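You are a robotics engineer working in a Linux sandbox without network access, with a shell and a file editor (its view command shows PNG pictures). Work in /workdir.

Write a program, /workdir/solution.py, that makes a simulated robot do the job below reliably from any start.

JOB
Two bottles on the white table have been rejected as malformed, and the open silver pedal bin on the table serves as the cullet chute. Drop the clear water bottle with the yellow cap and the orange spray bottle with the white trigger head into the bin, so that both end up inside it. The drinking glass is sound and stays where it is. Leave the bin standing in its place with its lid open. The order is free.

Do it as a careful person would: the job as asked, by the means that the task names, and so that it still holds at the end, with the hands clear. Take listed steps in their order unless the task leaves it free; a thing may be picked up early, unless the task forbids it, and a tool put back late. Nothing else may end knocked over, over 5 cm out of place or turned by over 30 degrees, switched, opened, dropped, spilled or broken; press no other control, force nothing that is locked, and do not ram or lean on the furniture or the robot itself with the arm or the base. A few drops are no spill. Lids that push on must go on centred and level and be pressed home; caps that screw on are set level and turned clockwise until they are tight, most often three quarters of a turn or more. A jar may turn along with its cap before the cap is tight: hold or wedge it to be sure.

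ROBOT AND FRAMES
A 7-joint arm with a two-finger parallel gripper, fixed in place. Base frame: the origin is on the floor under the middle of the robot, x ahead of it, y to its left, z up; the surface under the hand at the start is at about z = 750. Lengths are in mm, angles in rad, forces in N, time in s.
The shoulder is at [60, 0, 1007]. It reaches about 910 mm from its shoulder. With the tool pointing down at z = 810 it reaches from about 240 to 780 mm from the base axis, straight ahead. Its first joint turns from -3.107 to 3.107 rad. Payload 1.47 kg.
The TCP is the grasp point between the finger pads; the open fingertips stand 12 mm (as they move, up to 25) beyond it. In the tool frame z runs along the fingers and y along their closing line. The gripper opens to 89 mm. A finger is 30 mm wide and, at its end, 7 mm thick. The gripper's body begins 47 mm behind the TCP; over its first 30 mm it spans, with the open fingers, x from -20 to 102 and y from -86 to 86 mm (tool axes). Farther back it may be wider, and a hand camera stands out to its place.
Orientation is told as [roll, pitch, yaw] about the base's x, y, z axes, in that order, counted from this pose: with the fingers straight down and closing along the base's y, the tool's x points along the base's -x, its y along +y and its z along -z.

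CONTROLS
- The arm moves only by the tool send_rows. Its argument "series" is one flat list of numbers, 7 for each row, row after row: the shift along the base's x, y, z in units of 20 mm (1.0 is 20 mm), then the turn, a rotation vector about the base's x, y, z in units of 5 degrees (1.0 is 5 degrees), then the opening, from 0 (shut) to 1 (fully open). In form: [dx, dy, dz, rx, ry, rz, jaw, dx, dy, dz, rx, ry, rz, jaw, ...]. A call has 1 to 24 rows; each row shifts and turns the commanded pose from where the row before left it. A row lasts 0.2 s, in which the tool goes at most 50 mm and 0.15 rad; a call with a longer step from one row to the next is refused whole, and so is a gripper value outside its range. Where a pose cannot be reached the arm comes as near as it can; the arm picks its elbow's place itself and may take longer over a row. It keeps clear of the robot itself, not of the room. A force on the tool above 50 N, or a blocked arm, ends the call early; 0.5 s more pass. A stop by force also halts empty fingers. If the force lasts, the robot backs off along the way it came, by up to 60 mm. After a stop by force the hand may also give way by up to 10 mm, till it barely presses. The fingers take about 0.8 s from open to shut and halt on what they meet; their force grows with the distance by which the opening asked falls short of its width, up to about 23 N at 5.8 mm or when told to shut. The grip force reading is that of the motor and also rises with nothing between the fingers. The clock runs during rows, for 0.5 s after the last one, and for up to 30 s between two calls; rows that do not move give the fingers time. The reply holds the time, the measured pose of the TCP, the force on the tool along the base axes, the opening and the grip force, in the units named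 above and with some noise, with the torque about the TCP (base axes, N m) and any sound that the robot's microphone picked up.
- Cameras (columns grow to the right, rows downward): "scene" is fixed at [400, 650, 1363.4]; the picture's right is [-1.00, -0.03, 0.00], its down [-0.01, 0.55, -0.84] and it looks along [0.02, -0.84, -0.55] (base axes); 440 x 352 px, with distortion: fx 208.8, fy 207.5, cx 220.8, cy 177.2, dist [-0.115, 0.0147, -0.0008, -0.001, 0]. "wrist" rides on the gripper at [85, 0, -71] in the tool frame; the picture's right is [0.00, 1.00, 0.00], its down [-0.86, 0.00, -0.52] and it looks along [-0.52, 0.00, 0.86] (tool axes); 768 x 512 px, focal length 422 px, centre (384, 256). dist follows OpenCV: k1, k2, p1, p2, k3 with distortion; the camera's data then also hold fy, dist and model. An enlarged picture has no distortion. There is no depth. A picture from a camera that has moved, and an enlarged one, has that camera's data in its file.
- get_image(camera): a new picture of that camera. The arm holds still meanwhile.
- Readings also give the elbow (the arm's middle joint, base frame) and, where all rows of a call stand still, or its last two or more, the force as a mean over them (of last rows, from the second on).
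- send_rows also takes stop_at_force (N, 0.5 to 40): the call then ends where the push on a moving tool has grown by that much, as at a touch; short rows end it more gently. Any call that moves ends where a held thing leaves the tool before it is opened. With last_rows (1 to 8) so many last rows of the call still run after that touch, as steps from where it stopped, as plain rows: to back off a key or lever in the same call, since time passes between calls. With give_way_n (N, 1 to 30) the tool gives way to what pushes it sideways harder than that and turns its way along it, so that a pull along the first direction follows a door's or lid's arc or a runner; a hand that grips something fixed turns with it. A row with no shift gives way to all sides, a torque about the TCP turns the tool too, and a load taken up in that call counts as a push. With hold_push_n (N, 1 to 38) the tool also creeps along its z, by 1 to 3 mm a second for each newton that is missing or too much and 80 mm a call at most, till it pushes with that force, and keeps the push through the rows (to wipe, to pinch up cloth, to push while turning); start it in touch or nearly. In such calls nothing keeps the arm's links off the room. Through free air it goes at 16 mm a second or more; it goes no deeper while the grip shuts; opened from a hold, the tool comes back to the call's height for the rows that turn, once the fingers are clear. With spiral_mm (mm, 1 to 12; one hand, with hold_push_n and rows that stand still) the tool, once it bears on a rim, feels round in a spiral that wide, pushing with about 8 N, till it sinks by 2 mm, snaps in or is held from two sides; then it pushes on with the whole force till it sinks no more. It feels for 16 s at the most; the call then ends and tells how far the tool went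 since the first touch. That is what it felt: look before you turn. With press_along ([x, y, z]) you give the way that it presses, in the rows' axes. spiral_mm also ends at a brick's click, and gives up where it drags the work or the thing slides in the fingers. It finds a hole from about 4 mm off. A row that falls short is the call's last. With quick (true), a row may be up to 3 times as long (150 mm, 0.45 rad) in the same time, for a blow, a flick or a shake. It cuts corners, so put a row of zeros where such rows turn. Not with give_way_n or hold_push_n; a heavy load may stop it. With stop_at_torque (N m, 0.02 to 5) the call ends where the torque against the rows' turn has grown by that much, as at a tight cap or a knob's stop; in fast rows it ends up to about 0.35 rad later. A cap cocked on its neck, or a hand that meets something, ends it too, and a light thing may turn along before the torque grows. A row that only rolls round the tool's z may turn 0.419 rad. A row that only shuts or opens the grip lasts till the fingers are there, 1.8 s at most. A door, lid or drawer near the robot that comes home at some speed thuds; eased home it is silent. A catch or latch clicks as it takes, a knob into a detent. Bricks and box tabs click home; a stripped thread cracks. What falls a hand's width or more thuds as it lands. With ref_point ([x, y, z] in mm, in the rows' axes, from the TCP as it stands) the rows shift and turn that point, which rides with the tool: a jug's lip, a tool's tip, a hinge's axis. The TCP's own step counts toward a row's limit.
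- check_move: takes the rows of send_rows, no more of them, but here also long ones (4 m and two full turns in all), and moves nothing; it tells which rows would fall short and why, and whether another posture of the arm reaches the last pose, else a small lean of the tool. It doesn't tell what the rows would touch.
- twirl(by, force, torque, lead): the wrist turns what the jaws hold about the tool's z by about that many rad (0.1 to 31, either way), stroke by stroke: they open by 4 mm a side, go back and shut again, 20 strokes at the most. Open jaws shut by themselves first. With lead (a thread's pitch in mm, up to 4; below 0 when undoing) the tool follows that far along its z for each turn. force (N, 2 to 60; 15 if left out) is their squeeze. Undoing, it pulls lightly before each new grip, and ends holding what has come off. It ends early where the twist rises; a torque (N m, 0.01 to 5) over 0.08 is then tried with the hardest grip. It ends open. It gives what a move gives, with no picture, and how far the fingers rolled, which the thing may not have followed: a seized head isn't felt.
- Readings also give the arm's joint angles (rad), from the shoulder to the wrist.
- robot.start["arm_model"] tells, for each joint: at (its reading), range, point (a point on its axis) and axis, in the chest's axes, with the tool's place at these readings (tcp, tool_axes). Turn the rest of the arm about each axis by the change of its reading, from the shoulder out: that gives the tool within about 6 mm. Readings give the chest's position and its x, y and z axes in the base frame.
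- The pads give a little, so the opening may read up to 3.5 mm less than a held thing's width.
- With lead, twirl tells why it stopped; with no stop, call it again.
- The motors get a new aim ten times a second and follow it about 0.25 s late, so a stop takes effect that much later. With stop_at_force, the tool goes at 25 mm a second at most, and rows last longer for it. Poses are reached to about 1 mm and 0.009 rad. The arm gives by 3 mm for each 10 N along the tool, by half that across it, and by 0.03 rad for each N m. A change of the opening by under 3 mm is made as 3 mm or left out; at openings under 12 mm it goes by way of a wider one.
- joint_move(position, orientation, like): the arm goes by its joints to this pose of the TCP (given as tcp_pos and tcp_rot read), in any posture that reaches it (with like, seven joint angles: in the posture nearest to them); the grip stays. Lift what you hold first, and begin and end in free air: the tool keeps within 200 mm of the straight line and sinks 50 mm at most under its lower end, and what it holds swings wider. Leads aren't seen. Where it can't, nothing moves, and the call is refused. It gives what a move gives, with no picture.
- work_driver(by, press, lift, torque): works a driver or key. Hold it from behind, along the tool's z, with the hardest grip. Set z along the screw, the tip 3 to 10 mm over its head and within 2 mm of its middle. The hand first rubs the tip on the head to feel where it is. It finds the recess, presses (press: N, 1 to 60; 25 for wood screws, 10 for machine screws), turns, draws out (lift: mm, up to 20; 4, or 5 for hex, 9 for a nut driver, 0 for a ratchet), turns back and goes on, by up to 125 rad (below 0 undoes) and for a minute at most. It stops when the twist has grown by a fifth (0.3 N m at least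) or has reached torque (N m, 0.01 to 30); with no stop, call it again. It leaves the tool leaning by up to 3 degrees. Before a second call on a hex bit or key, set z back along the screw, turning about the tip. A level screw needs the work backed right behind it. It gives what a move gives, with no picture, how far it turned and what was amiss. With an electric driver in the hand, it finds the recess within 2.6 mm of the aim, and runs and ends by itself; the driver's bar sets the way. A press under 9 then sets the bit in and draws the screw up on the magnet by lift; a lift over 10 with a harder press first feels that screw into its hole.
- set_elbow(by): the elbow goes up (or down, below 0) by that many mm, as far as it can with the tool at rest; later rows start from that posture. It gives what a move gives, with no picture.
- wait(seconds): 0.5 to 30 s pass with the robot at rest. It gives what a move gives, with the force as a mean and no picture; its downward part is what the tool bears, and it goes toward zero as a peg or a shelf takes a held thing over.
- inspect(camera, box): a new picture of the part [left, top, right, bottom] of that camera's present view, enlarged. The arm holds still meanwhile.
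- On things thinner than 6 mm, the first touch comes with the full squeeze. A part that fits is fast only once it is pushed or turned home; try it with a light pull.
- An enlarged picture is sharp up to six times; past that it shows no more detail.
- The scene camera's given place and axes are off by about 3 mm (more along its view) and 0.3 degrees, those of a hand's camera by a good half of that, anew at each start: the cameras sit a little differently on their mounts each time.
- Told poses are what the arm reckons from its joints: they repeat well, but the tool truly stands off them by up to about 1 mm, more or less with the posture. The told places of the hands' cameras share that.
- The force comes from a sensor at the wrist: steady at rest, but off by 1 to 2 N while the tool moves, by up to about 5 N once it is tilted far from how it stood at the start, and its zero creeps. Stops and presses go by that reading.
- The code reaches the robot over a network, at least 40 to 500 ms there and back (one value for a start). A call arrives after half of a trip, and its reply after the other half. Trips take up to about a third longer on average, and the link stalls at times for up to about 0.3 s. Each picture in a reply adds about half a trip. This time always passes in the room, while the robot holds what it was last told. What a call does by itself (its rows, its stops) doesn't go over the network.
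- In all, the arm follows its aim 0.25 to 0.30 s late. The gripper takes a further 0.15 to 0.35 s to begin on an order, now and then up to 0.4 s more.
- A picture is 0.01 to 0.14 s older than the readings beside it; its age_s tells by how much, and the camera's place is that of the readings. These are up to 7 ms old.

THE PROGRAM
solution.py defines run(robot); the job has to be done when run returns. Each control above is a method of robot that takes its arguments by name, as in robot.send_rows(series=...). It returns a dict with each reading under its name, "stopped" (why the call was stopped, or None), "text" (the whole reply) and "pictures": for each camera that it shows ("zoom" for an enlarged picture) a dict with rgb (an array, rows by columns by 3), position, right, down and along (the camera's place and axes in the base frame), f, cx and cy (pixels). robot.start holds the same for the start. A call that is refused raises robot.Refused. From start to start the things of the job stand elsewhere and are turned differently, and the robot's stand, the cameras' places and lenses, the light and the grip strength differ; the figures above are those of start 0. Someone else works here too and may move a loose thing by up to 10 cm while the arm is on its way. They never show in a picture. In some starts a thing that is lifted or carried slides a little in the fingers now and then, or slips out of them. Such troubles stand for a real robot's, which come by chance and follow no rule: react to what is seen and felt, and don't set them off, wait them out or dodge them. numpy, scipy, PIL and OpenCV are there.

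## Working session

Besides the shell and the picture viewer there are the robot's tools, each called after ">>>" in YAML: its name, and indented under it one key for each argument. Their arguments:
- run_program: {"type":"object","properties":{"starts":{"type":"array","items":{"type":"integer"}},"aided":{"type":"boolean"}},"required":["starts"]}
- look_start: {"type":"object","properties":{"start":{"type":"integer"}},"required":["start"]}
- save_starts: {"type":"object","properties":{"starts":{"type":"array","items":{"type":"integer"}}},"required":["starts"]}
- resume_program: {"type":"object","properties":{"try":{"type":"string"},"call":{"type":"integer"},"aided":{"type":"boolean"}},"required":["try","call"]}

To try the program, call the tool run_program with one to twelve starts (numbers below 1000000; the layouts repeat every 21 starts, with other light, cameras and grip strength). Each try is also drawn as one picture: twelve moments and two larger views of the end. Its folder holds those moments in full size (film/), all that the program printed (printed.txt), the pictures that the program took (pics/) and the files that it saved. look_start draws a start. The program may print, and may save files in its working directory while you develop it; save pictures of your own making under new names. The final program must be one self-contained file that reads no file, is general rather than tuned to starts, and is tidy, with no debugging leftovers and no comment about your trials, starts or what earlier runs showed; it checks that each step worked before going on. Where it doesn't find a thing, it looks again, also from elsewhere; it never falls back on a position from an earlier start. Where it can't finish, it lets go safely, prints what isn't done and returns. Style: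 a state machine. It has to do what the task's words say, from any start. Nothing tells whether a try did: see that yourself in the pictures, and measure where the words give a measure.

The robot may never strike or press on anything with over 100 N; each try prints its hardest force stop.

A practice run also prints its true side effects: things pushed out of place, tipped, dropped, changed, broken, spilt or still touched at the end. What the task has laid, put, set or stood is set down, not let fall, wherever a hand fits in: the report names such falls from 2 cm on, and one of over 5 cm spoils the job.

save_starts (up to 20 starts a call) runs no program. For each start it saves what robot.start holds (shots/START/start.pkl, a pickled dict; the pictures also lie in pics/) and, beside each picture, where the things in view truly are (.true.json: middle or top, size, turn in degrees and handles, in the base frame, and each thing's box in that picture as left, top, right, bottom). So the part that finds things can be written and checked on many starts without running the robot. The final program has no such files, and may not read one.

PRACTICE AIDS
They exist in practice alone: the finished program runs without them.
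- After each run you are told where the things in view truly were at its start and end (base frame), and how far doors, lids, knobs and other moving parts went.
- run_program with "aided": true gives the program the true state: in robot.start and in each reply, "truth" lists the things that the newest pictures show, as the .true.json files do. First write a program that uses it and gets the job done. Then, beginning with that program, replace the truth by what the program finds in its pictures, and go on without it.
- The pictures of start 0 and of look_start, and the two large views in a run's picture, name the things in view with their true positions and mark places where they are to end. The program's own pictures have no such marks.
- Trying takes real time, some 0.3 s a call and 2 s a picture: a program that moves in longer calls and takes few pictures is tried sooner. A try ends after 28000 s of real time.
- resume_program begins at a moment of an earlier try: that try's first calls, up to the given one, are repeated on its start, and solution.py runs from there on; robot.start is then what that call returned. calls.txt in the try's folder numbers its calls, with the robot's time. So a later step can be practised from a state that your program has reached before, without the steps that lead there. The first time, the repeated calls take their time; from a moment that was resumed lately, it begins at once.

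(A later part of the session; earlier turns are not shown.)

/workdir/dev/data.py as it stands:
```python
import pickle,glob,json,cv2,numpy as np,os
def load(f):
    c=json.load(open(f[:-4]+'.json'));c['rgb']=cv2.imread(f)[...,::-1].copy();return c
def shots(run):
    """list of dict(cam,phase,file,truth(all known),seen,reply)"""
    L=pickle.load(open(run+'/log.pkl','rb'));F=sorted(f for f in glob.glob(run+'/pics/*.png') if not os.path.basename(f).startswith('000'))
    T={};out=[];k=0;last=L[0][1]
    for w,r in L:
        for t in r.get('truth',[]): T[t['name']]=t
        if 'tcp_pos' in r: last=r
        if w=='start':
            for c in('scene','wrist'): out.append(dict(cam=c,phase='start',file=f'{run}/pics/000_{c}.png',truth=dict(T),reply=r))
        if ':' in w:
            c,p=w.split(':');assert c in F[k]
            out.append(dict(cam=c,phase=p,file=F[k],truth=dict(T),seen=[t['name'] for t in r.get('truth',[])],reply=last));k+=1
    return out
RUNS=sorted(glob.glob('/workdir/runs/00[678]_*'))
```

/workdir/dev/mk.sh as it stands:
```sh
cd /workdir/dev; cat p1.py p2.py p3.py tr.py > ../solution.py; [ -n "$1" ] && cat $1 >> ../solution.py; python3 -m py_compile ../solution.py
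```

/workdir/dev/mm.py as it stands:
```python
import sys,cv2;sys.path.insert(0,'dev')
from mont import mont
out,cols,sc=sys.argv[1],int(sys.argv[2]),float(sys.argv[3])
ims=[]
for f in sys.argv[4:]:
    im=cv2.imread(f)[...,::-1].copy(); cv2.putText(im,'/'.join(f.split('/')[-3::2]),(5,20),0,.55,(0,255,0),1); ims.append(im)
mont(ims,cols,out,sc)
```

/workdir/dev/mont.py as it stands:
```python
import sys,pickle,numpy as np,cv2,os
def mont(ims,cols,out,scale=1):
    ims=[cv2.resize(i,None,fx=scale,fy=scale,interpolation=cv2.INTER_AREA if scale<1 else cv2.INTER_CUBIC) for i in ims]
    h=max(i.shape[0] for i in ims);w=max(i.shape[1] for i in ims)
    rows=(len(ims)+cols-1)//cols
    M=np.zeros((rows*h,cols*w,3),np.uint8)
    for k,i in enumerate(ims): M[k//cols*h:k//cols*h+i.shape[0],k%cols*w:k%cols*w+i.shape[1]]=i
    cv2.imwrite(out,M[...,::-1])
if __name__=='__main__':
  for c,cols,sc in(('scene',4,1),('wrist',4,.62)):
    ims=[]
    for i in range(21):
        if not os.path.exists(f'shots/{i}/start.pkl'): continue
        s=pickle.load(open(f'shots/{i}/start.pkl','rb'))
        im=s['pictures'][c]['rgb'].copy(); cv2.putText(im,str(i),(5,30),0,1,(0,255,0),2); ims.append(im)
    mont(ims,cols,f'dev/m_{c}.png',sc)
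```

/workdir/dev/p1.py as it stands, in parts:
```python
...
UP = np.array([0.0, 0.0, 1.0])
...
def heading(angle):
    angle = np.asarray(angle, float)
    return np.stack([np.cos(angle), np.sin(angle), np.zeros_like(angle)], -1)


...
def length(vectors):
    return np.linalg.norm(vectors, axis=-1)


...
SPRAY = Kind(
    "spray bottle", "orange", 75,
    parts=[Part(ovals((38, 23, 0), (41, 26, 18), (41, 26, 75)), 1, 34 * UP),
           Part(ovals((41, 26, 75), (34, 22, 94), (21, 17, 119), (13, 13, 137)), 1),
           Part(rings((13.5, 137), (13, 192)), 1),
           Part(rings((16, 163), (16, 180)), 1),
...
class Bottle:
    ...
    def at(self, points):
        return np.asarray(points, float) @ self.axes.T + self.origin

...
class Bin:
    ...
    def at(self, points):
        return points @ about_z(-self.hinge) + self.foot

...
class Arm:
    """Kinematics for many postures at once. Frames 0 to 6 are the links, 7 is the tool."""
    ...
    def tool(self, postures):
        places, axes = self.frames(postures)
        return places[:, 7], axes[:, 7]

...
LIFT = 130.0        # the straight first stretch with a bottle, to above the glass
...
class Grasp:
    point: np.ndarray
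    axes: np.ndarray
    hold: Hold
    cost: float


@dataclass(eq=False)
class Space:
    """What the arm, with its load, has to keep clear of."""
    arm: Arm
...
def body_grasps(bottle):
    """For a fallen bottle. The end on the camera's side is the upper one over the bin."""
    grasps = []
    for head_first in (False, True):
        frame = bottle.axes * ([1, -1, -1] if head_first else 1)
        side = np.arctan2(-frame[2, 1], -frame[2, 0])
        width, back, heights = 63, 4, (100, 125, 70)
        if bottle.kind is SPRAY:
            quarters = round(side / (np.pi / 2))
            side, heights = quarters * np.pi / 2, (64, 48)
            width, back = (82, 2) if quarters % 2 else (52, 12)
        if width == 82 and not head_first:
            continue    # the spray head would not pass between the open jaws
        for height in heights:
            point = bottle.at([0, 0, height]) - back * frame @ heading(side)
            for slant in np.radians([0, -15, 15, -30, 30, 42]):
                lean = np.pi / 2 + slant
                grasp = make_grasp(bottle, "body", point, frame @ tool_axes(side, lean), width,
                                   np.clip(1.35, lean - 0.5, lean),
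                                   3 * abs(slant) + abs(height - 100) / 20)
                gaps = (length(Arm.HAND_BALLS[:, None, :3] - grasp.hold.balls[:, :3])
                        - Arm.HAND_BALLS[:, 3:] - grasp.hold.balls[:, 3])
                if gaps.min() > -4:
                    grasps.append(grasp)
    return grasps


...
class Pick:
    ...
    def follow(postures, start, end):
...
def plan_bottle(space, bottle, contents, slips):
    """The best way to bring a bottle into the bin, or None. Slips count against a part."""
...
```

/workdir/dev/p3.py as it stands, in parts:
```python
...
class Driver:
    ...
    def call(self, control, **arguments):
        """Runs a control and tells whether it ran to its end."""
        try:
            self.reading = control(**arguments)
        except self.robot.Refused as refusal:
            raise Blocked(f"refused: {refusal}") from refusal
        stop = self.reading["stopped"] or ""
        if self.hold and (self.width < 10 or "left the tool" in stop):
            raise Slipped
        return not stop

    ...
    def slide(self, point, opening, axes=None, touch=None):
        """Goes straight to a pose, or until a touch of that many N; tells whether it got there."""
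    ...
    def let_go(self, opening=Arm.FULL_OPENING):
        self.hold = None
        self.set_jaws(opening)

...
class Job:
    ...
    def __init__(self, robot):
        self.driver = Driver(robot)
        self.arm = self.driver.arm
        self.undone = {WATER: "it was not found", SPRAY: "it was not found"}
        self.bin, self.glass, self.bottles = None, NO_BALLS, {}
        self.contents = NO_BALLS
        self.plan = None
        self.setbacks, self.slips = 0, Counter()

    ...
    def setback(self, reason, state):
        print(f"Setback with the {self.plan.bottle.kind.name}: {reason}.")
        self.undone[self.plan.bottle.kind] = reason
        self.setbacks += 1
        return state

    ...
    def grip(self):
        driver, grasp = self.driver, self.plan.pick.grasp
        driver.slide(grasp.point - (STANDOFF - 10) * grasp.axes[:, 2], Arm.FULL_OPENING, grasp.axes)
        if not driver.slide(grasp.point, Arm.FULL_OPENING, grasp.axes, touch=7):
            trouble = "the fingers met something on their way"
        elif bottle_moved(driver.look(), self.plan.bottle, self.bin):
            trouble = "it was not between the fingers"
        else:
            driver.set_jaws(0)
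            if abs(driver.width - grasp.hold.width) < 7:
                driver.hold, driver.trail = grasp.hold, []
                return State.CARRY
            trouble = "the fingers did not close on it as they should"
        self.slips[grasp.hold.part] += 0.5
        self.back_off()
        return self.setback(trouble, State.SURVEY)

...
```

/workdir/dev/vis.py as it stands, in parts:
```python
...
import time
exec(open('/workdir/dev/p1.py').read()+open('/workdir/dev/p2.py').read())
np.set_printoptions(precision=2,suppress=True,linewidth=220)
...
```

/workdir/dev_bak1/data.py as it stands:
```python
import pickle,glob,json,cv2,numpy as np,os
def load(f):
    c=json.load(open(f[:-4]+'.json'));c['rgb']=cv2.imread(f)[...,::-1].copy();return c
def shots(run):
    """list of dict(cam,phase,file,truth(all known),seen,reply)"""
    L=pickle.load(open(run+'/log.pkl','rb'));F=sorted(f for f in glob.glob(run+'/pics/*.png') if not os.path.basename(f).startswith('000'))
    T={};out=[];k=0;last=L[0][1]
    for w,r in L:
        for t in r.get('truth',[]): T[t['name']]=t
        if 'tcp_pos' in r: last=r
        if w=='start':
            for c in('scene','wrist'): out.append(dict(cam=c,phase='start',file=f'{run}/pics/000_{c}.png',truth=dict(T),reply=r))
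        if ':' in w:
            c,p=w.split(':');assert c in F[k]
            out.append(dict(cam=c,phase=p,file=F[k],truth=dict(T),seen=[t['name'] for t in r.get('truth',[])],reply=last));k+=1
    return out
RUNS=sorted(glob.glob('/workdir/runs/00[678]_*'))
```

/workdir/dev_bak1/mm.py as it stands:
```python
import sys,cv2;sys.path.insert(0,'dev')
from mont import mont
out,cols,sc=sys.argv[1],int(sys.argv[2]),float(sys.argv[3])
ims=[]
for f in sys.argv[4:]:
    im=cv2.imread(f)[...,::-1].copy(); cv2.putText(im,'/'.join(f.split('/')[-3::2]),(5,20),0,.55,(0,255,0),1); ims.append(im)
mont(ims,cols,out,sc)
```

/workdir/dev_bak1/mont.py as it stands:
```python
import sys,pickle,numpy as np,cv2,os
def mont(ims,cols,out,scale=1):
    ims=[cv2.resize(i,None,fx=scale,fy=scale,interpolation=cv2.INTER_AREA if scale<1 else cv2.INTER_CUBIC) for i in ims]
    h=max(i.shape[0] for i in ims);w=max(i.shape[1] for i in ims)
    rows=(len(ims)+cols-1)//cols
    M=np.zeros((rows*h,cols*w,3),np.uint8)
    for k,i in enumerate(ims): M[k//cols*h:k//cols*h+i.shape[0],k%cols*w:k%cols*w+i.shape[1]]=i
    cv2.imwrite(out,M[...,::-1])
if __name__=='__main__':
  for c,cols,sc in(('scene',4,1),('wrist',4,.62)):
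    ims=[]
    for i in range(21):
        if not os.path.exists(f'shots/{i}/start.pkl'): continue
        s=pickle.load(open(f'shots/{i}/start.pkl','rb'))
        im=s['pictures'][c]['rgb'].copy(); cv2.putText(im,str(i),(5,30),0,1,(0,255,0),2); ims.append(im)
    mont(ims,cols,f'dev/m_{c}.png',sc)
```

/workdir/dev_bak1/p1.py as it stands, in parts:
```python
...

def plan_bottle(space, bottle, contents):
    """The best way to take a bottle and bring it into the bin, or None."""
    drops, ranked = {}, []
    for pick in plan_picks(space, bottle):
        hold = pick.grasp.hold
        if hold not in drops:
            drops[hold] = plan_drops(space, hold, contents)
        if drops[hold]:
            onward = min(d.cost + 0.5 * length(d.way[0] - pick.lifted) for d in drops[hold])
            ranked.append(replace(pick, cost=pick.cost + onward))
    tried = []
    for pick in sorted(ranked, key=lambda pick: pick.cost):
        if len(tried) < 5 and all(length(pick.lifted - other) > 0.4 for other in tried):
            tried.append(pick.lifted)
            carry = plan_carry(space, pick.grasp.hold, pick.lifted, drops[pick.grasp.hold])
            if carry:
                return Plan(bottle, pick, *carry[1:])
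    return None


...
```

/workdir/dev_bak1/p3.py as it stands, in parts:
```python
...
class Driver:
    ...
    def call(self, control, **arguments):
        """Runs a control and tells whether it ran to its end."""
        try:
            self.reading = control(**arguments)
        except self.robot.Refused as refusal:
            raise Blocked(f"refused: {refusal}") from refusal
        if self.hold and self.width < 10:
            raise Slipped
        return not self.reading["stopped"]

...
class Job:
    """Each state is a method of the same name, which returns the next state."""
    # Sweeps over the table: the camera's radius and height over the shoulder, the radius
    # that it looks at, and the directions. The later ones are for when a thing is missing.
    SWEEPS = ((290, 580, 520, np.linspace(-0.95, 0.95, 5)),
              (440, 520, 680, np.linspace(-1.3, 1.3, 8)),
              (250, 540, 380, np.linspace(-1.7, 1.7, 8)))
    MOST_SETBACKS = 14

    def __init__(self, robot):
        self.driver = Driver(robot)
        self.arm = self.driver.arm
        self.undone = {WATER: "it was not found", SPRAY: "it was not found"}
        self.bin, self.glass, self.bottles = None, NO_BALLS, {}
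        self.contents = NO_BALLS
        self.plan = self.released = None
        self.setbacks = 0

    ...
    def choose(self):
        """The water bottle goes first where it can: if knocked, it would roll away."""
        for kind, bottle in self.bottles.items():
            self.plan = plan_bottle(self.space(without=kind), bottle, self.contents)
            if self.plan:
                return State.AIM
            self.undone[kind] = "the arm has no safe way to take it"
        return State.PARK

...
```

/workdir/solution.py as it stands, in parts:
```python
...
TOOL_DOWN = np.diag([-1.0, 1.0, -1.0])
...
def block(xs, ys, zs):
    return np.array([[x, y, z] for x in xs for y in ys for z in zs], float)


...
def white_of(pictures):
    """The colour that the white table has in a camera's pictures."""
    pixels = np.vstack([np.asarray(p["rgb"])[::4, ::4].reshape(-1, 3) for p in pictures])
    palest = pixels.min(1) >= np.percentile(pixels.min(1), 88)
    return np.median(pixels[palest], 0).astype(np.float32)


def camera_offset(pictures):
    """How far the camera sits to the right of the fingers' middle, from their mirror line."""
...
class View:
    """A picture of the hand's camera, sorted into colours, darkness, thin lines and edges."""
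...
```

View /workdir/runs/012_start29/film.png

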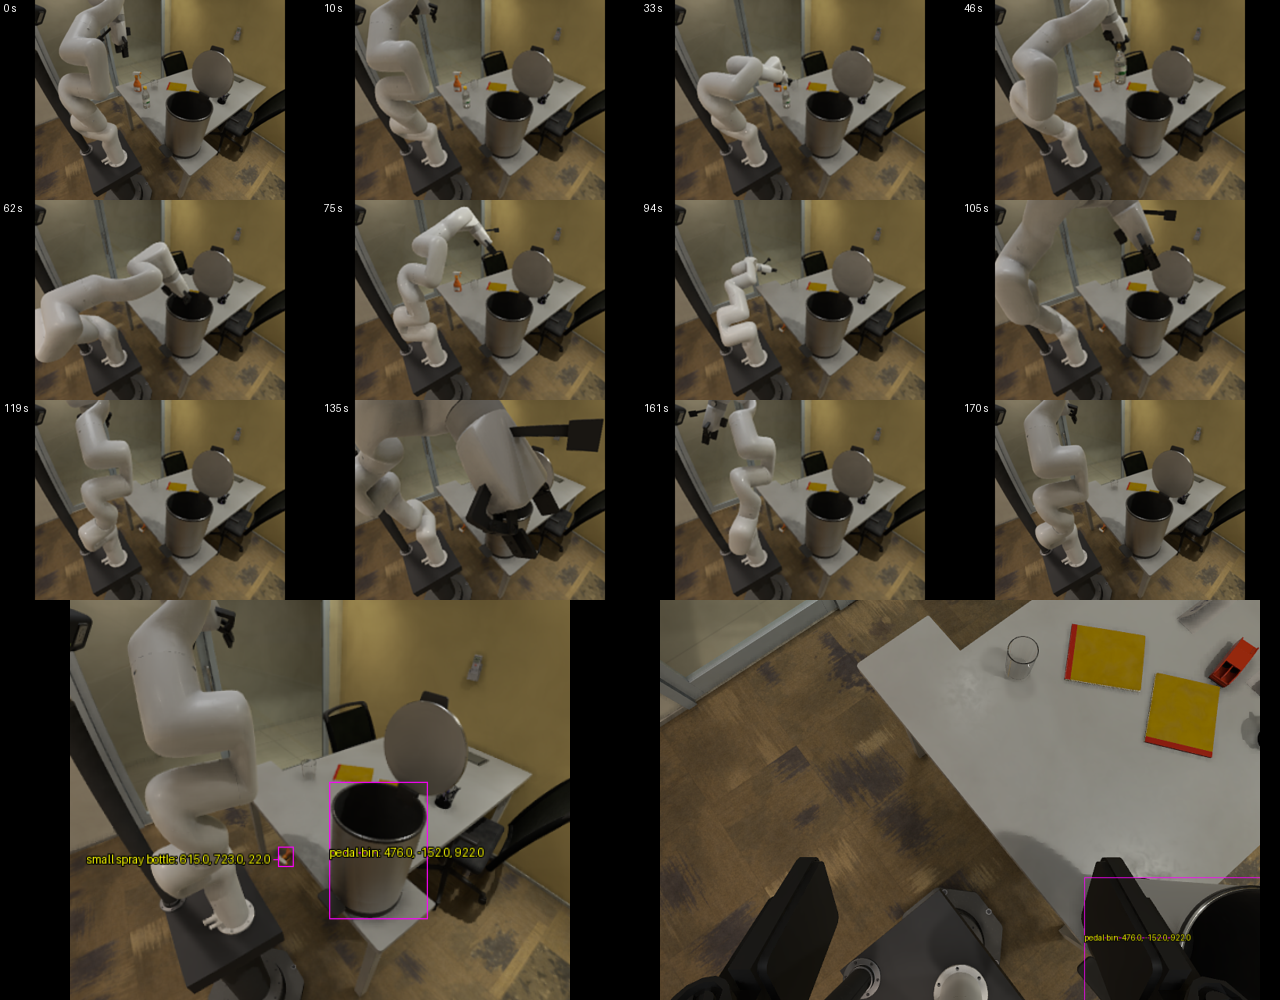

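```bash
cd /workdir; cp dev_bak1/p1.py dev/p1.py; cp dev_bak1/p3.py dev/p3.py; python3 - <<'E'
p=open('dev/p1.py').read()
p=p.replace('''    hold: Hold
    cost: float

''','''    hold: Hold
    cost: float

    def resembles(self, other):
        return length(self.point - other.point) < 14 and np.abs(self.axes - other.axes).max() < 0.15

''',1)
p=p.replace('''def plan_bottle(space, bottle, contents):
    """The best way to take a bottle and bring it into the bin, or None."""''','''def plan_bottle(space, bottle, contents, failed):
    """The best way to bring a bottle into the bin, or None. Grasps that failed count for less."""''')
p=p.replace("""            ranked.append(replace(pick, cost=pick.cost + onward))""","""            doubt = 2 * sum(pick.grasp.resembles(grasp) for grasp in failed)
            ranked.append(replace(pick, cost=pick.cost + onward + doubt))""")
p=p.replace("""            point = bottle.at([0, 0, height]) - back * frame @ heading(side)
            for slant in np.radians([0, -15, 15, -30, 30, 42]):
""","""            for slant in np.radians([0, -15, 15, -30, 30, 42]):
                point = bottle.at([0, 0, height]) - (back + 6 * abs(slant)) * frame @ heading(side)
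""")
open('dev/p1.py','w').write(p)
p=open('dev/p3.py').read()
p=p.replace('''        if self.hold and self.width < 10:
            raise Slipped
        return not self.reading["stopped"]''','''        stop = self.reading["stopped"] or ""
        if self.hold and (self.width < 10 or "left the tool" in stop):
            raise Slipped
        return not stop''')
p=p.replace("self.plan = self.released = None\n        self.setbacks = 0","self.plan = None\n        self.setbacks, self.failed = 0, []")
p=p.replace("bottle, self.contents)","bottle, self.contents, self.failed)")
p=p.replace("""        self.setbacks += 1
        return state""","""        self.failed.append(self.plan.pick.grasp)
        self.setbacks += 1
        return state""")
p=p.replace("""        if not driver.slide(grasp.point, Arm.FULL_OPENING, grasp.axes, touch=7):
""","""        driver.slide(grasp.point, Arm.FULL_OPENING, grasp.axes, touch=7)
        if length(driver.point - grasp.point) > 8:
""")
p=p.replace("MOST_SETBACKS = 14","MOST_SETBACKS = 24")
open('dev/p3.py','w').write(p)
E
cat > dev/h_drop.py <<'E'
def HOOK(job):
    """Lets the spray bottle (or the water bottle) go once in mid-carry."""
    rng=np.random.default_rng(int(abs(job.driver.point[1])*10)+int(job.driver.point[0]*10))
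    old=job.carry;done=[]
    def carry():
        if job.plan.bottle.kind is KIND and not done:
            done.append(1);d=job.driver
            d.slide(job.plan.pick.grasp.point+LIFT*UP,0)
            R=job.plan.route;dense=np.vstack([np.linspace(a,b,10,endpoint=False) for a,b in zip(R,R[1:])])
            ok=np.flatnonzero(length((job.arm.tool(dense)[0]-job.bin.foot)[:,:2])>200)
            i=ok[int(len(ok)*rng.uniform(.3,1))]
            d.follow([*R[:i//10+1],dense[i]+1e-3])
            d.let_go();raise Slipped
        return old()
    job.carry=carry
KIND=SPRAY
E
bash dev/mk.sh h_drop.py
```

```text
(no output)
```

>>> run_program:
  starts: [2,3,5,6,7,9,10,11,12,13,14,15]

```text
start 2: the program ran to its end; ended at 181 s after 115 calls; force stops 0; side effects: none; picture: runs/013_start2/film.png
truly, at the start (base frame, mm): water bottle middle [496.0, 454.0, 856.0], turned 135.0 degrees; pedal bin middle [532.0, 19.0, 922.0], turned 86.0 degrees; small spray bottle middle [455.0, 636.0, 862.0], turned -128.0 degrees; pedal bin lid middle [384.0, 30.0, 1224.0], turned to 94.0 degrees (shut 0.0, open 94.0)
truly, at the end (base frame, mm): water bottle middle [552.0, -24.0, 880.0], turned 120.0 degrees; pedal bin middle [533.0, 20.0, 922.0], turned 86.0 degrees; small spray bottle middle [558.0, 50.0, 887.0], turned 16.0 degrees; pedal bin lid middle [386.0, 31.0, 1224.0], turned to 94.0 degrees (shut 0.0, open 94.0)
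truly, parts that move: pedal bin lid turns from 0 (shut) to 94 (open) degrees: 94 at the start, 94 to 94 on the way, 94 at the end; small spray bottle trigger turns from 0 (shut) to 20 (open) degrees: -0 at the start, -0 to -0 on the way, -0 at the end
Setback with the spray bottle: it slipped out of the fingers.
Done: both bottles are in the bin.

start 3: the program ran to its end; ended at 148 s after 82 calls; force stops 0; side effects: spray on the floor; picture: runs/013_start3/film.png
truly, at the start (base frame, mm): water bottle middle [532.0, -54.0, 856.0], turned 146.0 degrees; pedal bin middle [436.0, -420.0, 922.0], turned -9.0 degrees; small spray bottle middle [712.0, -43.0, 862.0], turned -63.0 degrees; pedal bin lid middle [458.0, -274.0, 1224.0], turned to 94.0 degrees (shut 0.0, open 94.0); lid middle [532.0, -54.0, 960.0], turned 146.0 degrees
truly, at the end (base frame, mm): pedal bin middle [436.0, -420.0, 922.0], turned -9.0 degrees; small spray bottle middle [460.0, 29.0, 22.0], turned 144.0 degrees
truly, parts that move: pedal bin lid turns from 0 (shut) to 94 (open) degrees: 94 at the start, 94 to 94 on the way, 94 at the end; small spray bottle trigger turns from 0 (shut) to 20 (open) degrees: -0 at the start, -0 to -0 on the way, -0 at the end; pedal turns from 0 (shut) to 6 (open) degrees: -0 at the start, -0 to -0 on the way, -0 at the end; left notepad cover turns from 0 (shut) to 182 (open) degrees: -0 at the start, -0 to -0 on the way, -0 at the end
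Setback with the spray bottle: it slipped out of the fingers.
Not done: the spray bottle was not seen inside the bin; the arm has no safe way to take it.

start 5: the program ran to its end; ended at 210 s after 116 calls; force stops 0; side effects: spray on the floor; picture: runs/013_start5/film.png
truly, at the start (base frame, mm): water bottle middle [504.0, 89.0, 856.0], turned 48.0 degrees; pedal bin middle [453.0, -121.0, 922.0], turned 176.0 degrees; small spray bottle middle [497.0, 362.0, 862.0], turned -79.0 degrees; pedal bin lid middle [444.0, -269.0, 1224.0], turned to 94.0 degrees (shut 0.0, open 94.0)
truly, at the end (base frame, mm): water bottle middle [503.0, -158.0, 880.0], turned 87.0 degrees; pedal bin middle [453.0, -121.0, 922.0], turned 176.0 degrees; small spray bottle middle [-209.0, 362.0, 22.0], turned -129.0 degrees
truly, parts that move: pedal bin lid turns from 0 (shut) to 94 (open) degrees: 94 at the start, 94 to 94 on the way, 94 at the end; small spray bottle trigger turns from 0 (shut) to 20 (open) degrees: -0 at the start, -0 to -0 on the way, -0 at the end; pedal turns from 0 (shut) to 6 (open) degrees: -0 at the start, -0 to -0 on the way, -0 at the end
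Setback with the spray bottle: it slipped out of the fingers.
Not done: the spray bottle was not seen inside the bin; it slipped out of the fingers.

start 6: the program ran to its end; ended at 230 s after 139 calls; force stops 0; side effects: none; picture: runs/013_start6/film.png
truly, at the start (base frame, mm): water bottle middle [432.0, 489.0, 856.0], turned -84.0 degrees; pedal bin middle [555.0, 72.0, 922.0], turned -9.0 degrees; small spray bottle middle [525.0, 298.0, 862.0], turned 103.0 degrees; pedal bin lid middle [579.0, 218.0, 1224.0], turned to 94.0 degrees (shut 0.0, open 94.0); lid middle [432.0, 489.0, 960.0], turned -84.0 degrees
truly, at the end (base frame, mm): water bottle middle [551.0, 88.0, 806.0], turned -74.0 degrees; pedal bin middle [555.0, 72.0, 922.0], turned -9.0 degrees; small spray bottle middle [566.0, -10.0, 887.0], turned 4.0 degrees; pedal bin lid middle [579.0, 218.0, 1224.0], turned to 94.0 degrees (shut 0.0, open 94.0)
truly, parts that move: pedal bin lid turns from 0 (shut) to 94 (open) degrees: 94 at the start, 94 to 94 on the way, 94 at the end; small spray bottle trigger turns from 0 (shut) to 20 (open) degrees: -0 at the start, -0 to -0 on the way, -0 at the end; pedal turns from 0 (shut) to 6 (open) degrees: -0 at the start, -0 to -0 on the way, -0 at the end; left notepad cover turns from 0 (shut) to 182 (open) degrees: -0 at the start, -0 to -0 on the way, -0 at the end
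Setback with the spray bottle: it slipped out of the fingers.
Done: both bottles are in the bin.

start 7: the program ran to its end; ended at 178 s after 102 calls; force stops 0; side effects: none; picture: runs/013_start7/film.png
truly, at the start (base frame, mm): water bottle middle [555.0, 221.0, 856.0], turned -2.0 degrees; pedal bin middle [552.0, -38.0, 922.0], turned -174.0 degrees; small spray bottle middle [498.0, 369.0, 862.0], turned -51.0 degrees; pedal bin lid middle [568.0, -185.0, 1224.0], turned to 94.0 degrees (shut 0.0, open 94.0); lid middle [555.0, 221.0, 960.0], turned -2.0 degrees
truly, at the end (base frame, mm): water bottle middle [504.0, -3.0, 880.0], turned -20.0 degrees; pedal bin middle [552.0, -38.0, 922.0], turned -174.0 degrees; small spray bottle middle [603.0, -38.0, 886.0], turned -65.0 degrees; pedal bin lid middle [568.0, -185.0, 1224.0], turned to 94.0 degrees (shut 0.0, open 94.0)
truly, parts that move: pedal bin lid turns from 0 (shut) to 94 (open) degrees: 94 at the start, 94 to 94 on the way, 94 at the end; small spray bottle trigger turns from 0 (shut) to 20 (open) degrees: -0 at the start, -0 to -0 on the way, -0 at the end; pedal turns from 0 (shut) to 6 (open) degrees: -0 at the start, -0 to -0 on the way, -0 at the end; left notepad cover turns from 0 (shut) to 182 (open) degrees: -0 at the start, -0 to -0 on the way, -0 at the end; right notepad cover turns from 0 (shut) to 182 (open) degrees: -0 at the start, -0 to -0 on the way, -0 at the end
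Setback with the spray bottle: it slipped out of the fingers.
Done: both bottles are in the bin.

start 9: the program ran to its end; ended at 124 s after 71 calls; force stops 0; side effects: none; picture: runs/013_start9/film.png
truly, at the start (base frame, mm): water bottle middle [401.0, 676.0, 856.0], turned -109.0 degrees; pedal bin middle [555.0, -12.0, 922.0], turned 23.0 degrees; small spray bottle middle [442.0, 567.0, 862.0], turned 151.0 degrees; pedal bin lid middle [498.0, 124.0, 1224.0], turned to 94.0 degrees (shut 0.0, open 94.0)
truly, at the end (base frame, mm): water bottle middle [585.0, -22.0, 869.0], turned 166.0 degrees; pedal bin middle [555.0, -12.0, 922.0], turned 23.0 degrees; small spray bottle middle [349.0, 282.0, 772.0], turned 142.0 degrees; pedal bin lid middle [498.0, 124.0, 1224.0], turned to 94.0 degrees (shut 0.0, open 94.0)
truly, parts that move: pedal bin lid turns from 0 (shut) to 94 (open) degrees: 94 at the start, 94 to 94 on the way, 94 at the end; pedal turns from 0 (shut) to 6 (open) degrees: -0 at the start, -0 to -0 on the way, -0 at the end
Setback with the spray bottle: it slipped out of the fingers.
Done: both bottles are in the bin.

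start 10: the program ran to its end; ended at 236 s after 109 calls; force stops 0; side effects: none; picture: runs/013_start10/film.png
truly, at the start (base frame, mm): water bottle middle [464.0, 198.0, 856.0], turned -55.0 degrees; pedal bin middle [582.0, -72.0, 922.0], turned -74.0 degrees; small spray bottle middle [492.0, 429.0, 862.0], turned 153.0 degrees; lid middle [464.0, 198.0, 960.0], turned -55.0 degrees
truly, at the end (base frame, mm): pedal bin middle [582.0, -72.0, 922.0], turned -74.0 degrees; small spray bottle middle [792.0, 325.0, 772.0], turned 122.0 degrees
truly, parts that move: pedal bin lid turns from 0 (shut) to 94 (open) degrees: 94 at the start, 94 to 94 on the way, 94 at the end; pedal turns from 0 (shut) to 6 (open) degrees: -0 at the start, -0 to -0 on the way, -0 at the end; small spray bottle trigger turns from 0 (shut) to 20 (open) degrees: -0 at the start, -0 to -0 on the way, -0 at the end
Setback with the spray bottle: it slipped out of the fingers.
Not done: the spray bottle was not seen inside the bin; it slipped out of the fingers.

start 11: the program ran to its end; ended at 228 s after 126 calls; force stops 0; side effects: none; picture: runs/013_start11/film.png
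truly, at the start (base frame, mm): water bottle middle [351.0, 147.0, 856.0], turned 69.0 degrees; pedal bin middle [542.0, -389.0, 922.0], turned 7.0 degrees; small spray bottle middle [453.0, 430.0, 862.0], turned 179.0 degrees; pedal bin lid middle [523.0, -242.0, 1224.0], turned to 94.0 degrees (shut 0.0, open 94.0)
truly, at the end (base frame, mm): water bottle middle [492.0, -449.0, 881.0], turned -69.0 degrees; pedal bin middle [541.0, -389.0, 922.0], turned 7.0 degrees; small spray bottle middle [536.0, -376.0, 870.0], turned -163.0 degrees; pedal bin lid middle [523.0, -242.0, 1224.0], turned to 94.0 degrees (shut 0.0, open 94.0)
truly, parts that move: pedal bin lid turns from 0 (shut) to 94 (open) degrees: 94 at the start, 94 to 94 on the way, 94 at the end; small spray bottle trigger turns from 0 (shut) to 20 (open) degrees: -0 at the start, -0 to -0 on the way, -0 at the end; pedal turns from 0 (shut) to 6 (open) degrees: -0 at the start, -0 to -0 on the way, -0 at the end; left notepad cover turns from 0 (shut) to 182 (open) degrees: -0 at the start, -0 to -0 on the way, -0 at the end; right notepad cover turns from 0 (shut) to 182 (open) degrees: -0 at the start, -0 to -0 on the way, -0 at the end
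Setback with the spray bottle: it slipped out of the fingers.
Done: both bottles are in the bin.

start 12: the program ran to its end; ended at 155 s after 99 calls; force stops 0; side effects: none; picture: runs/013_start12/film.png
truly, at the start (base frame, mm): water bottle middle [476.0, 82.0, 856.0], turned 25.0 degrees; pedal bin middle [489.0, -215.0, 922.0], turned -79.0 degrees; small spray bottle middle [429.0, 452.0, 862.0], turned 164.0 degrees; lid middle [476.0, 82.0, 960.0], turned 25.0 degrees
truly, at the end (base frame, mm): water bottle middle [443.0, -179.0, 880.0], turned 5.0 degrees; pedal bin middle [489.0, -215.0, 922.0], turned -78.0 degrees; small spray bottle middle [527.0, -267.0, 886.0], turned 170.0 degrees; pedal bin lid middle [634.0, -185.0, 1224.0], turned to 94.0 degrees (shut 0.0, open 94.0)
truly, parts that move: pedal bin lid turns from 0 (shut) to 94 (open) degrees: 94 at the start, 94 to 94 on the way, 94 at the end; pedal turns from 0 (shut) to 6 (open) degrees: -0 at the start, -0 to -0 on the way, -0 at the end; small spray bottle trigger turns from 0 (shut) to 20 (open) degrees: -0 at the start, -0 to -0 on the way, -0 at the end
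Setback with the spray bottle: it slipped out of the fingers.
Done: both bottles are in the bin.

start 13: the program ran to its end; ended at 181 s after 107 calls; force stops 0; side effects: spray on the floor; picture: runs/013_start13/film.png
truly, at the start (base frame, mm): water bottle middle [557.0, 553.0, 856.0], turned 172.0 degrees; pedal bin middle [541.0, 28.0, 922.0], turned -40.0 degrees; small spray bottle middle [442.0, 539.0, 862.0], turned 135.0 degrees; pedal bin lid middle [636.0, 141.0, 1224.0], turned to 94.0 degrees (shut 0.0, open 94.0)
truly, at the end (base frame, mm): water bottle middle [519.0, 89.0, 880.0], turned 115.0 degrees; pedal bin middle [541.0, 28.0, 922.0], turned -40.0 degrees; small spray bottle middle [64.0, 311.0, 22.0], turned 89.0 degrees
truly, parts that move: pedal bin lid turns from 0 (shut) to 94 (open) degrees: 94 at the start, 94 to 94 on the way, 94 at the end; small spray bottle trigger turns from 0 (shut) to 20 (open) degrees: -0 at the start, -0 to -0 on the way, -0 at the end; left notepad cover turns from 0 (shut) to 182 (open) degrees: -0 at the start, -0 to -0 on the way, -0 at the end; pedal turns from 0 (shut) to 6 (open) degrees: -0 at the start, -0 to -0 on the way, -0 at the end
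Setback with the spray bottle: it slipped out of the fingers.
Not done: the spray bottle was not seen inside the bin; it slipped out of the fingers.

start 14: the program ran to its end; ended at 185 s after 112 calls; force stops 0; side effects: none; picture: runs/013_start14/film.png
truly, at the start (base frame, mm): water bottle middle [432.0, 253.0, 856.0], turned 80.0 degrees; pedal bin middle [546.0, -26.0, 922.0], turned -64.0 degrees; small spray bottle middle [539.0, 387.0, 862.0], turned 36.0 degrees; pedal bin lid middle [679.0, 38.0, 1224.0], turned to 94.0 degrees (shut 0.0, open 94.0)
truly, at the end (base frame, mm): water bottle middle [496.0, -63.0, 872.0], turned 130.0 degrees; pedal bin middle [546.0, -26.0, 922.0], turned -64.0 degrees; small spray bottle middle [555.0, -22.0, 828.0], turned 47.0 degrees; pedal bin lid middle [679.0, 38.0, 1224.0], turned to 94.0 degrees (shut 0.0, open 94.0)
truly, parts that move: pedal bin lid turns from 0 (shut) to 94 (open) degrees: 94 at the start, 94 to 94 on the way, 94 at the end; small spray bottle trigger turns from 0 (shut) to 20 (open) degrees: -0 at the start, -0 to -0 on the way, -0 at the end; pedal turns from 0 (shut) to 6 (open) degrees: -0 at the start, -0 to -0 on the way, -0 at the end; left notepad cover turns from 0 (shut) to 182 (open) degrees: -0 at the start, -0 to -0 on the way, -0 at the end
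Setback with the spray bottle: it slipped out of the fingers.
Done: both bottles are in the bin.

start 15: the program ran to its end; ended at 250 s after 143 calls; force stops 0; side effects: none; picture: runs/013_start15/film.png
truly, at the start (base frame, mm): water bottle middle [515.0, 271.0, 856.0], turned 94.0 degrees; pedal bin middle [571.0, 1.0, 922.0], turned 70.0 degrees; small spray bottle middle [561.0, 482.0, 862.0], turned 154.0 degrees; pedal bin lid middle [432.0, 51.0, 1224.0], turned to 94.0 degrees (shut 0.0, open 94.0)
truly, at the end (base frame, mm): water bottle middle [589.0, -3.0, 806.0], turned 168.0 degrees; pedal bin middle [571.0, 1.0, 922.0], turned 70.0 degrees; small spray bottle middle [745.0, 388.0, 774.0], turned 121.0 degrees; pedal bin lid middle [432.0, 51.0, 1224.0], turned to 94.0 degrees (shut 0.0, open 94.0)
truly, parts that move: pedal bin lid turns from 0 (shut) to 94 (open) degrees: 94 at the start, 94 to 94 on the way, 94 at the end; small spray bottle trigger turns from 0 (shut) to 20 (open) degrees: -0 at the start, -0 to -0 on the way, -0 at the end; pedal turns from 0 (shut) to 6 (open) degrees: -0 at the start, -0 to -0 on the way, -0 at the end; left notepad cover turns from 0 (shut) to 182 (open) degrees: -0 at the start, -0 to -0 on the way, -0 at the end
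Setback with the spray bottle: it slipped out of the fingers.
Not done: the spray bottle was not seen inside the bin; it slipped out of the fingers.
```

```bash
cd /workdir; for s in 9 10 15 3; do echo == $s; tail -n +12 runs/013_start$s/notes.txt | sed 's/array//g;s/np.float[0-9]*//g' | cut -c1-260; done; python3 - <<'E'
import sys;sys.path.insert(0,'dev')
from data import *
fs=[s['file'] for s in shots('runs/013_start9') if s['phase']=='check']
for r in (10,15):
    S=[s for s in shots(f'runs/013_start{r}') if s['phase']=='survey']
    fs+= [s['file'] for s in S[8:12]]
import os;os.system('python3 dev/mm.py dev/a.png 4 0.6 '+' '.join(fs))
E
```

```text
== 9
grip 55 100.5 cpu 0.1 [432.6 573.  962.9] 23.9  {}
withdraw 65 117.1 cpu 0.0 [ 296.2   71.8 1474. ] 88.8  {}
check 69 120.1 cpu 0.3 [ 545.2  -11.2 1258.8] 88.8  {'a': [165, 505]}
choose 69 120.1 cpu 0.0 [ 545.2  -11.2 1258.8] 88.8 ('spray bottle', ([431.7, 572.8, 962. ]), (45.0), 24, (5.6), 9, 7) {}
park 71 123.7 cpu 0.3 [ 370.7   -7.5 1448.2] 88.8  {}
== 10
grip 50 103.2 cpu 0.1 [482.9 434.3 962. ] 23.9  {}
withdraw 56 114.5 cpu 0.0 [ 547.7  236.5 1309.4] 88.7  {}
check 60 120.3 cpu 0.3 [ 563.6  -95.4 1198.8] 88.7  {'a': [0, 23]}
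survey 107 213.5 cpu 48.9 [  58.1  270.4 1413.9] 88.7 (([585.8, -72.4, 750. ]), -74, [], ([702.5, 452.5])) {'b': ([0.33, 0.41], 8.62), 'g': (5.1668267)}
choose 107 213.5 cpu 0.0 [  58.1  270.4 1413.9] 88.7 ('spray bottle', ([483.2, 434.7, 962. ]), (45.0), 24, (3.2), 7, 7) {}
park 109 236.1 cpu 0.0 [ 231.   215.4 1477.8] 88.7  {}
== 15
grip 57 88.0 cpu 0.1 [550.6 486.9 962.1] 23.9  {}
withdraw 64 99.4 cpu 0.0 [ 597.6  241.8 1343.6] 88.7  {}
check 69 103.9 cpu 0.3 [ 556.     7.8 1258.3] 88.7  {'a': [3, 199]}
survey 141 229.9 cpu 68.8 [  42.6 -258.8 1441.9] 88.7 (([570.1,   1.1, 750. ]), 70, [], ([650. , 587.5])) {'b': ([0.32, 0.46], 7.41), 'g': (3.9001725)}
choose 141 229.9 cpu 0.0 [  42.6 -258.8 1441.9] 88.7 ('spray bottle', ([550.8, 486.7, 962. ]), (45.0), 24, (6.6), 7, 6) {}
park 143 249.5 cpu 0.0 [ 301.8 -131.5 1476.6] 88.7  {}
== 3
grip 53 100.7 cpu 0.1 [710.7 -42.1 961.4] 23.9  {}
withdraw 63 117.4 cpu 0.0 [ 273.3 -192.4 1459.6] 88.8  {}
check 69 123.7 cpu 1.0 [ 426.6 -410.5 1199.7] 88.8  {'a': [0, 38]}
survey 81 138.5 cpu 8.7 [ 219.7  223.5 1477.3] 88.8 (([ 432., -421.,  750.]), -9, [('spray bottle', ([ 958.2, -711.6,  796.6]), ([106.2, 141.5,  56.2]))], ([852.5, -65. ])) {'b': ([0.41, 0.69], 0.97), 'g': (2.8530474)}
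choose 81 138.5 cpu 0.1 [ 219.7  223.5 1477.3] 88.8  {}
park 82 147.8 cpu 0.0 [ 231.3  215.1 1477.2] 88.8  {}
```

View /workdir/dev/a.png

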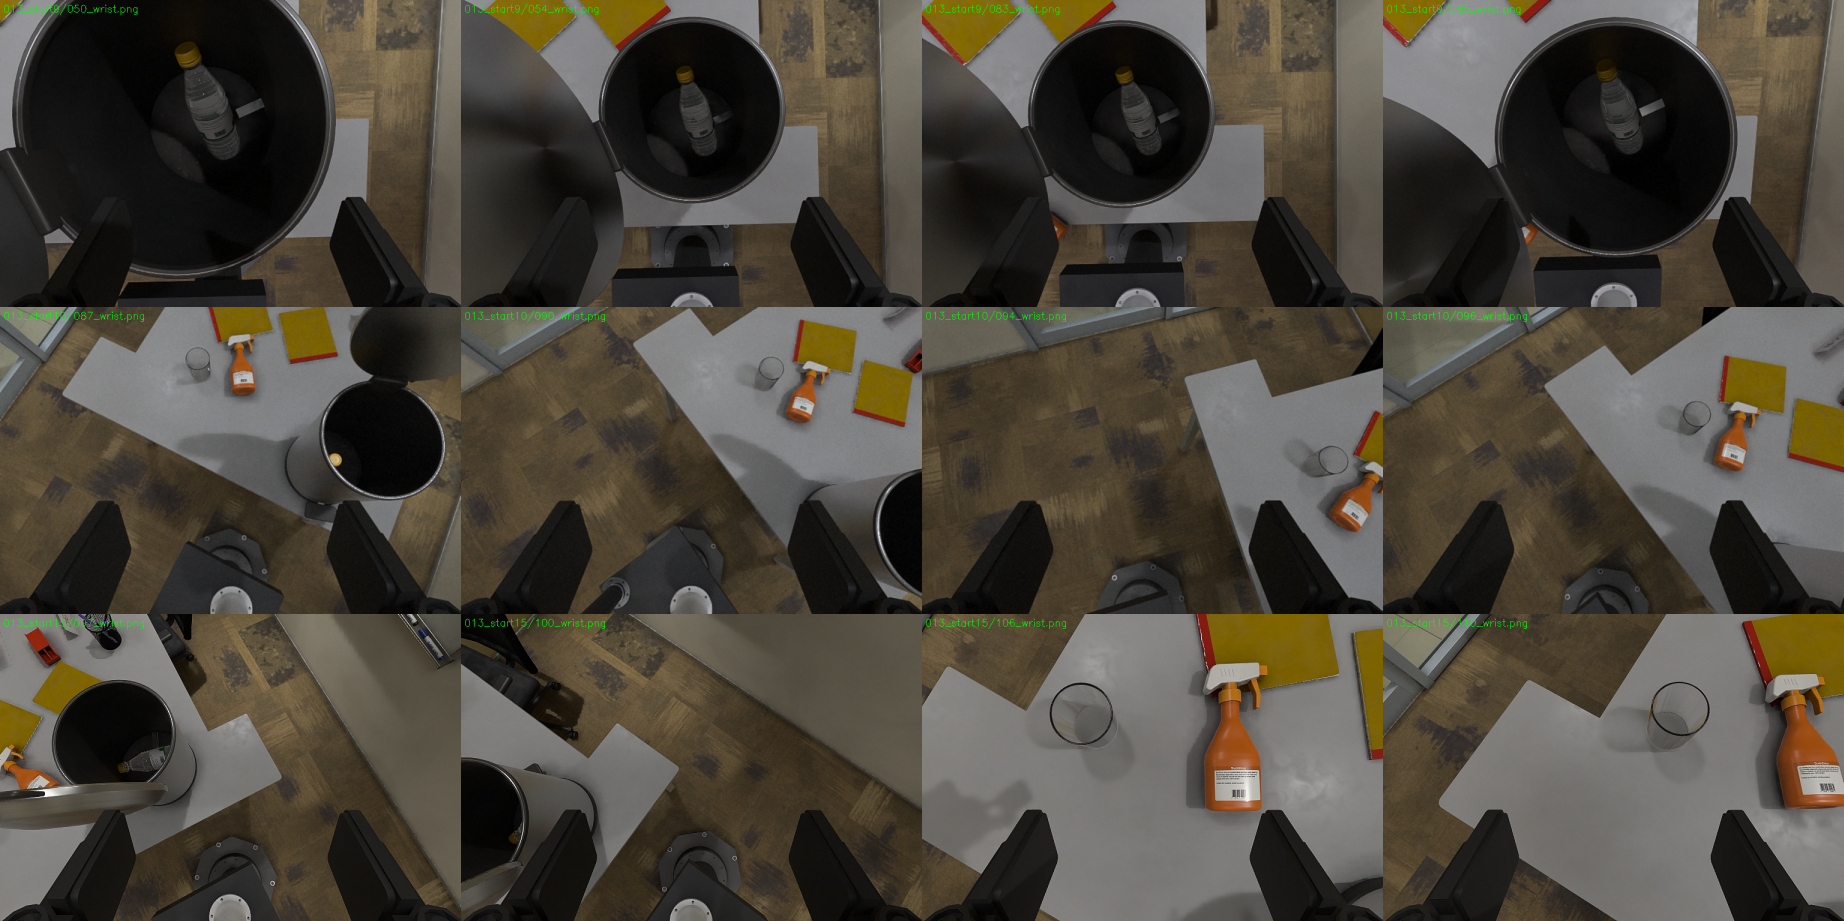

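```bash
cd /workdir; cat dev/vis.py; cat dev/mont.py; cat > dev/u.py <<'E'
"""views from unaided runs"""
import sys;sys.path[:0]=['/workdir','/workdir/dev']
from solution import *
from data import shots,load
from mont import mont
def views_of(run):
    S=[s for s in shots('/workdir/runs/'+run) if s['phase']!='start']
    P=[load(s['file']) for s in S]
    for p in P: p['position']=np.array(p['position'])
    def pose(r): return np.array(r['tcp_pos']),Rotation.from_euler("xyz",r["tcp_rot"]).as_matrix()@TOOL_DOWN
    white=white_of(P[:5]);pt,ax=pose(S[4]['reply']);off=np.clip(camera_offset(P[:5])-(P[4]['position']-pt)@ax[:,1],-5,5)
    class Lazy(dict):
        def __missing__(s,k):
            r=s['reply'];pt,ax=pose(r)
            finger=np.vstack([block((-17,17),(-2,9),(15+13*(s['phase']=='carry'),)),block((-17,17),(-2,22),(-35,))])+[0,r['grip_width']/2,0]
            v=View(s['pic'],white,[finger*[1,q,1]@ax.T+pt for q in(1,-1)],off);v.rgb=s['pic']['rgb'];v.white=white;s['v']=v;return v
    return [Lazy(s,pic=p) for s,p in zip(S,P)]
E
python3 - <<'E'
import sys;sys.path.insert(0,'dev')
from u import *
ims=[]
V=[s for s in views_of('013_start9') if s['phase']=='check'][2:]+[s for s in views_of('013_start10') if s['phase']=='survey'][8:10]+[s for s in views_of('013_start15') if s['phase']=='survey'][10:12]
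for s in V:
    v=s['v'];ims+=[v.rgb,(np.dstack([v.colours['orange'],v.colours['yellow'],0*v.grey])*255).astype(np.uint8)]
mont(ims,4,'dev/a.png',.6)
E
```

```text
import sys;sys.path.insert(0,'/workdir/dev')
from data import *
from mont import mont
import time
exec(open('/workdir/dev/p1.py').read()+open('/workdir/dev/p2.py').read())
np.set_printoptions(precision=2,suppress=True,linewidth=220)
SH=np.array([60,0,1007.])
def fingers(r,opening=None):
    h=(r['grip_width'] if opening is None else opening)/2;R=Rotation.from_euler('xyz',r['tcp_rot']).as_matrix()@TOOL_DOWN
    F=np.array([[x,h+y,z] for x in(-17,17) for y,z in((-2,15),(9,15),(-2,-35),(22,-35))])
    return [F*[1,s,1]@R.T+r['tcp_pos'] for s in(1,-1)]
def views(run,phases=None):
    S=[s for s in shots(run) if s['cam']=='wrist']
    w=white_of([load(s['file']) for s in S if s['phase']=='survey'])
    out=[]
    for s in S:
        if phases and s['phase'] not in phases: continue
        p=load(s['file']);v=View(p,w,fingers(s['reply']));v.s=s;v.rgb=p['rgb'];v.phase=s['phase'];v.T=s['truth'];out.append(v)
    return out
def wrap(a): return (a+180)%360-180
import sys,pickle,numpy as np,cv2,os
def mont(ims,cols,out,scale=1):
    ims=[cv2.resize(i,None,fx=scale,fy=scale,interpolation=cv2.INTER_AREA if scale<1 else cv2.INTER_CUBIC) for i in ims]
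    h=max(i.shape[0] for i in ims);w=max(i.shape[1] for i in ims)
    rows=(len(ims)+cols-1)//cols
    M=np.zeros((rows*h,cols*w,3),np.uint8)
    for k,i in enumerate(ims): M[k//cols*h:k//cols*h+i.shape[0],k%cols*w:k%cols*w+i.shape[1]]=i
    cv2.imwrite(out,M[...,::-1])
if __name__=='__main__':
  for c,cols,sc in(('scene',4,1),('wrist',4,.62)):
    ims=[]
    for i in range(21):
        if not os.path.exists(f'shots/{i}/start.pkl'): continue
        s=pickle.load(open(f'shots/{i}/start.pkl','rb'))
        im=s['pictures'][c]['rgb'].copy(); cv2.putText(im,str(i),(5,30),0,1,(0,255,0),2); ims.append(im)
    mont(ims,cols,f'dev/m_{c}.png',sc)
```

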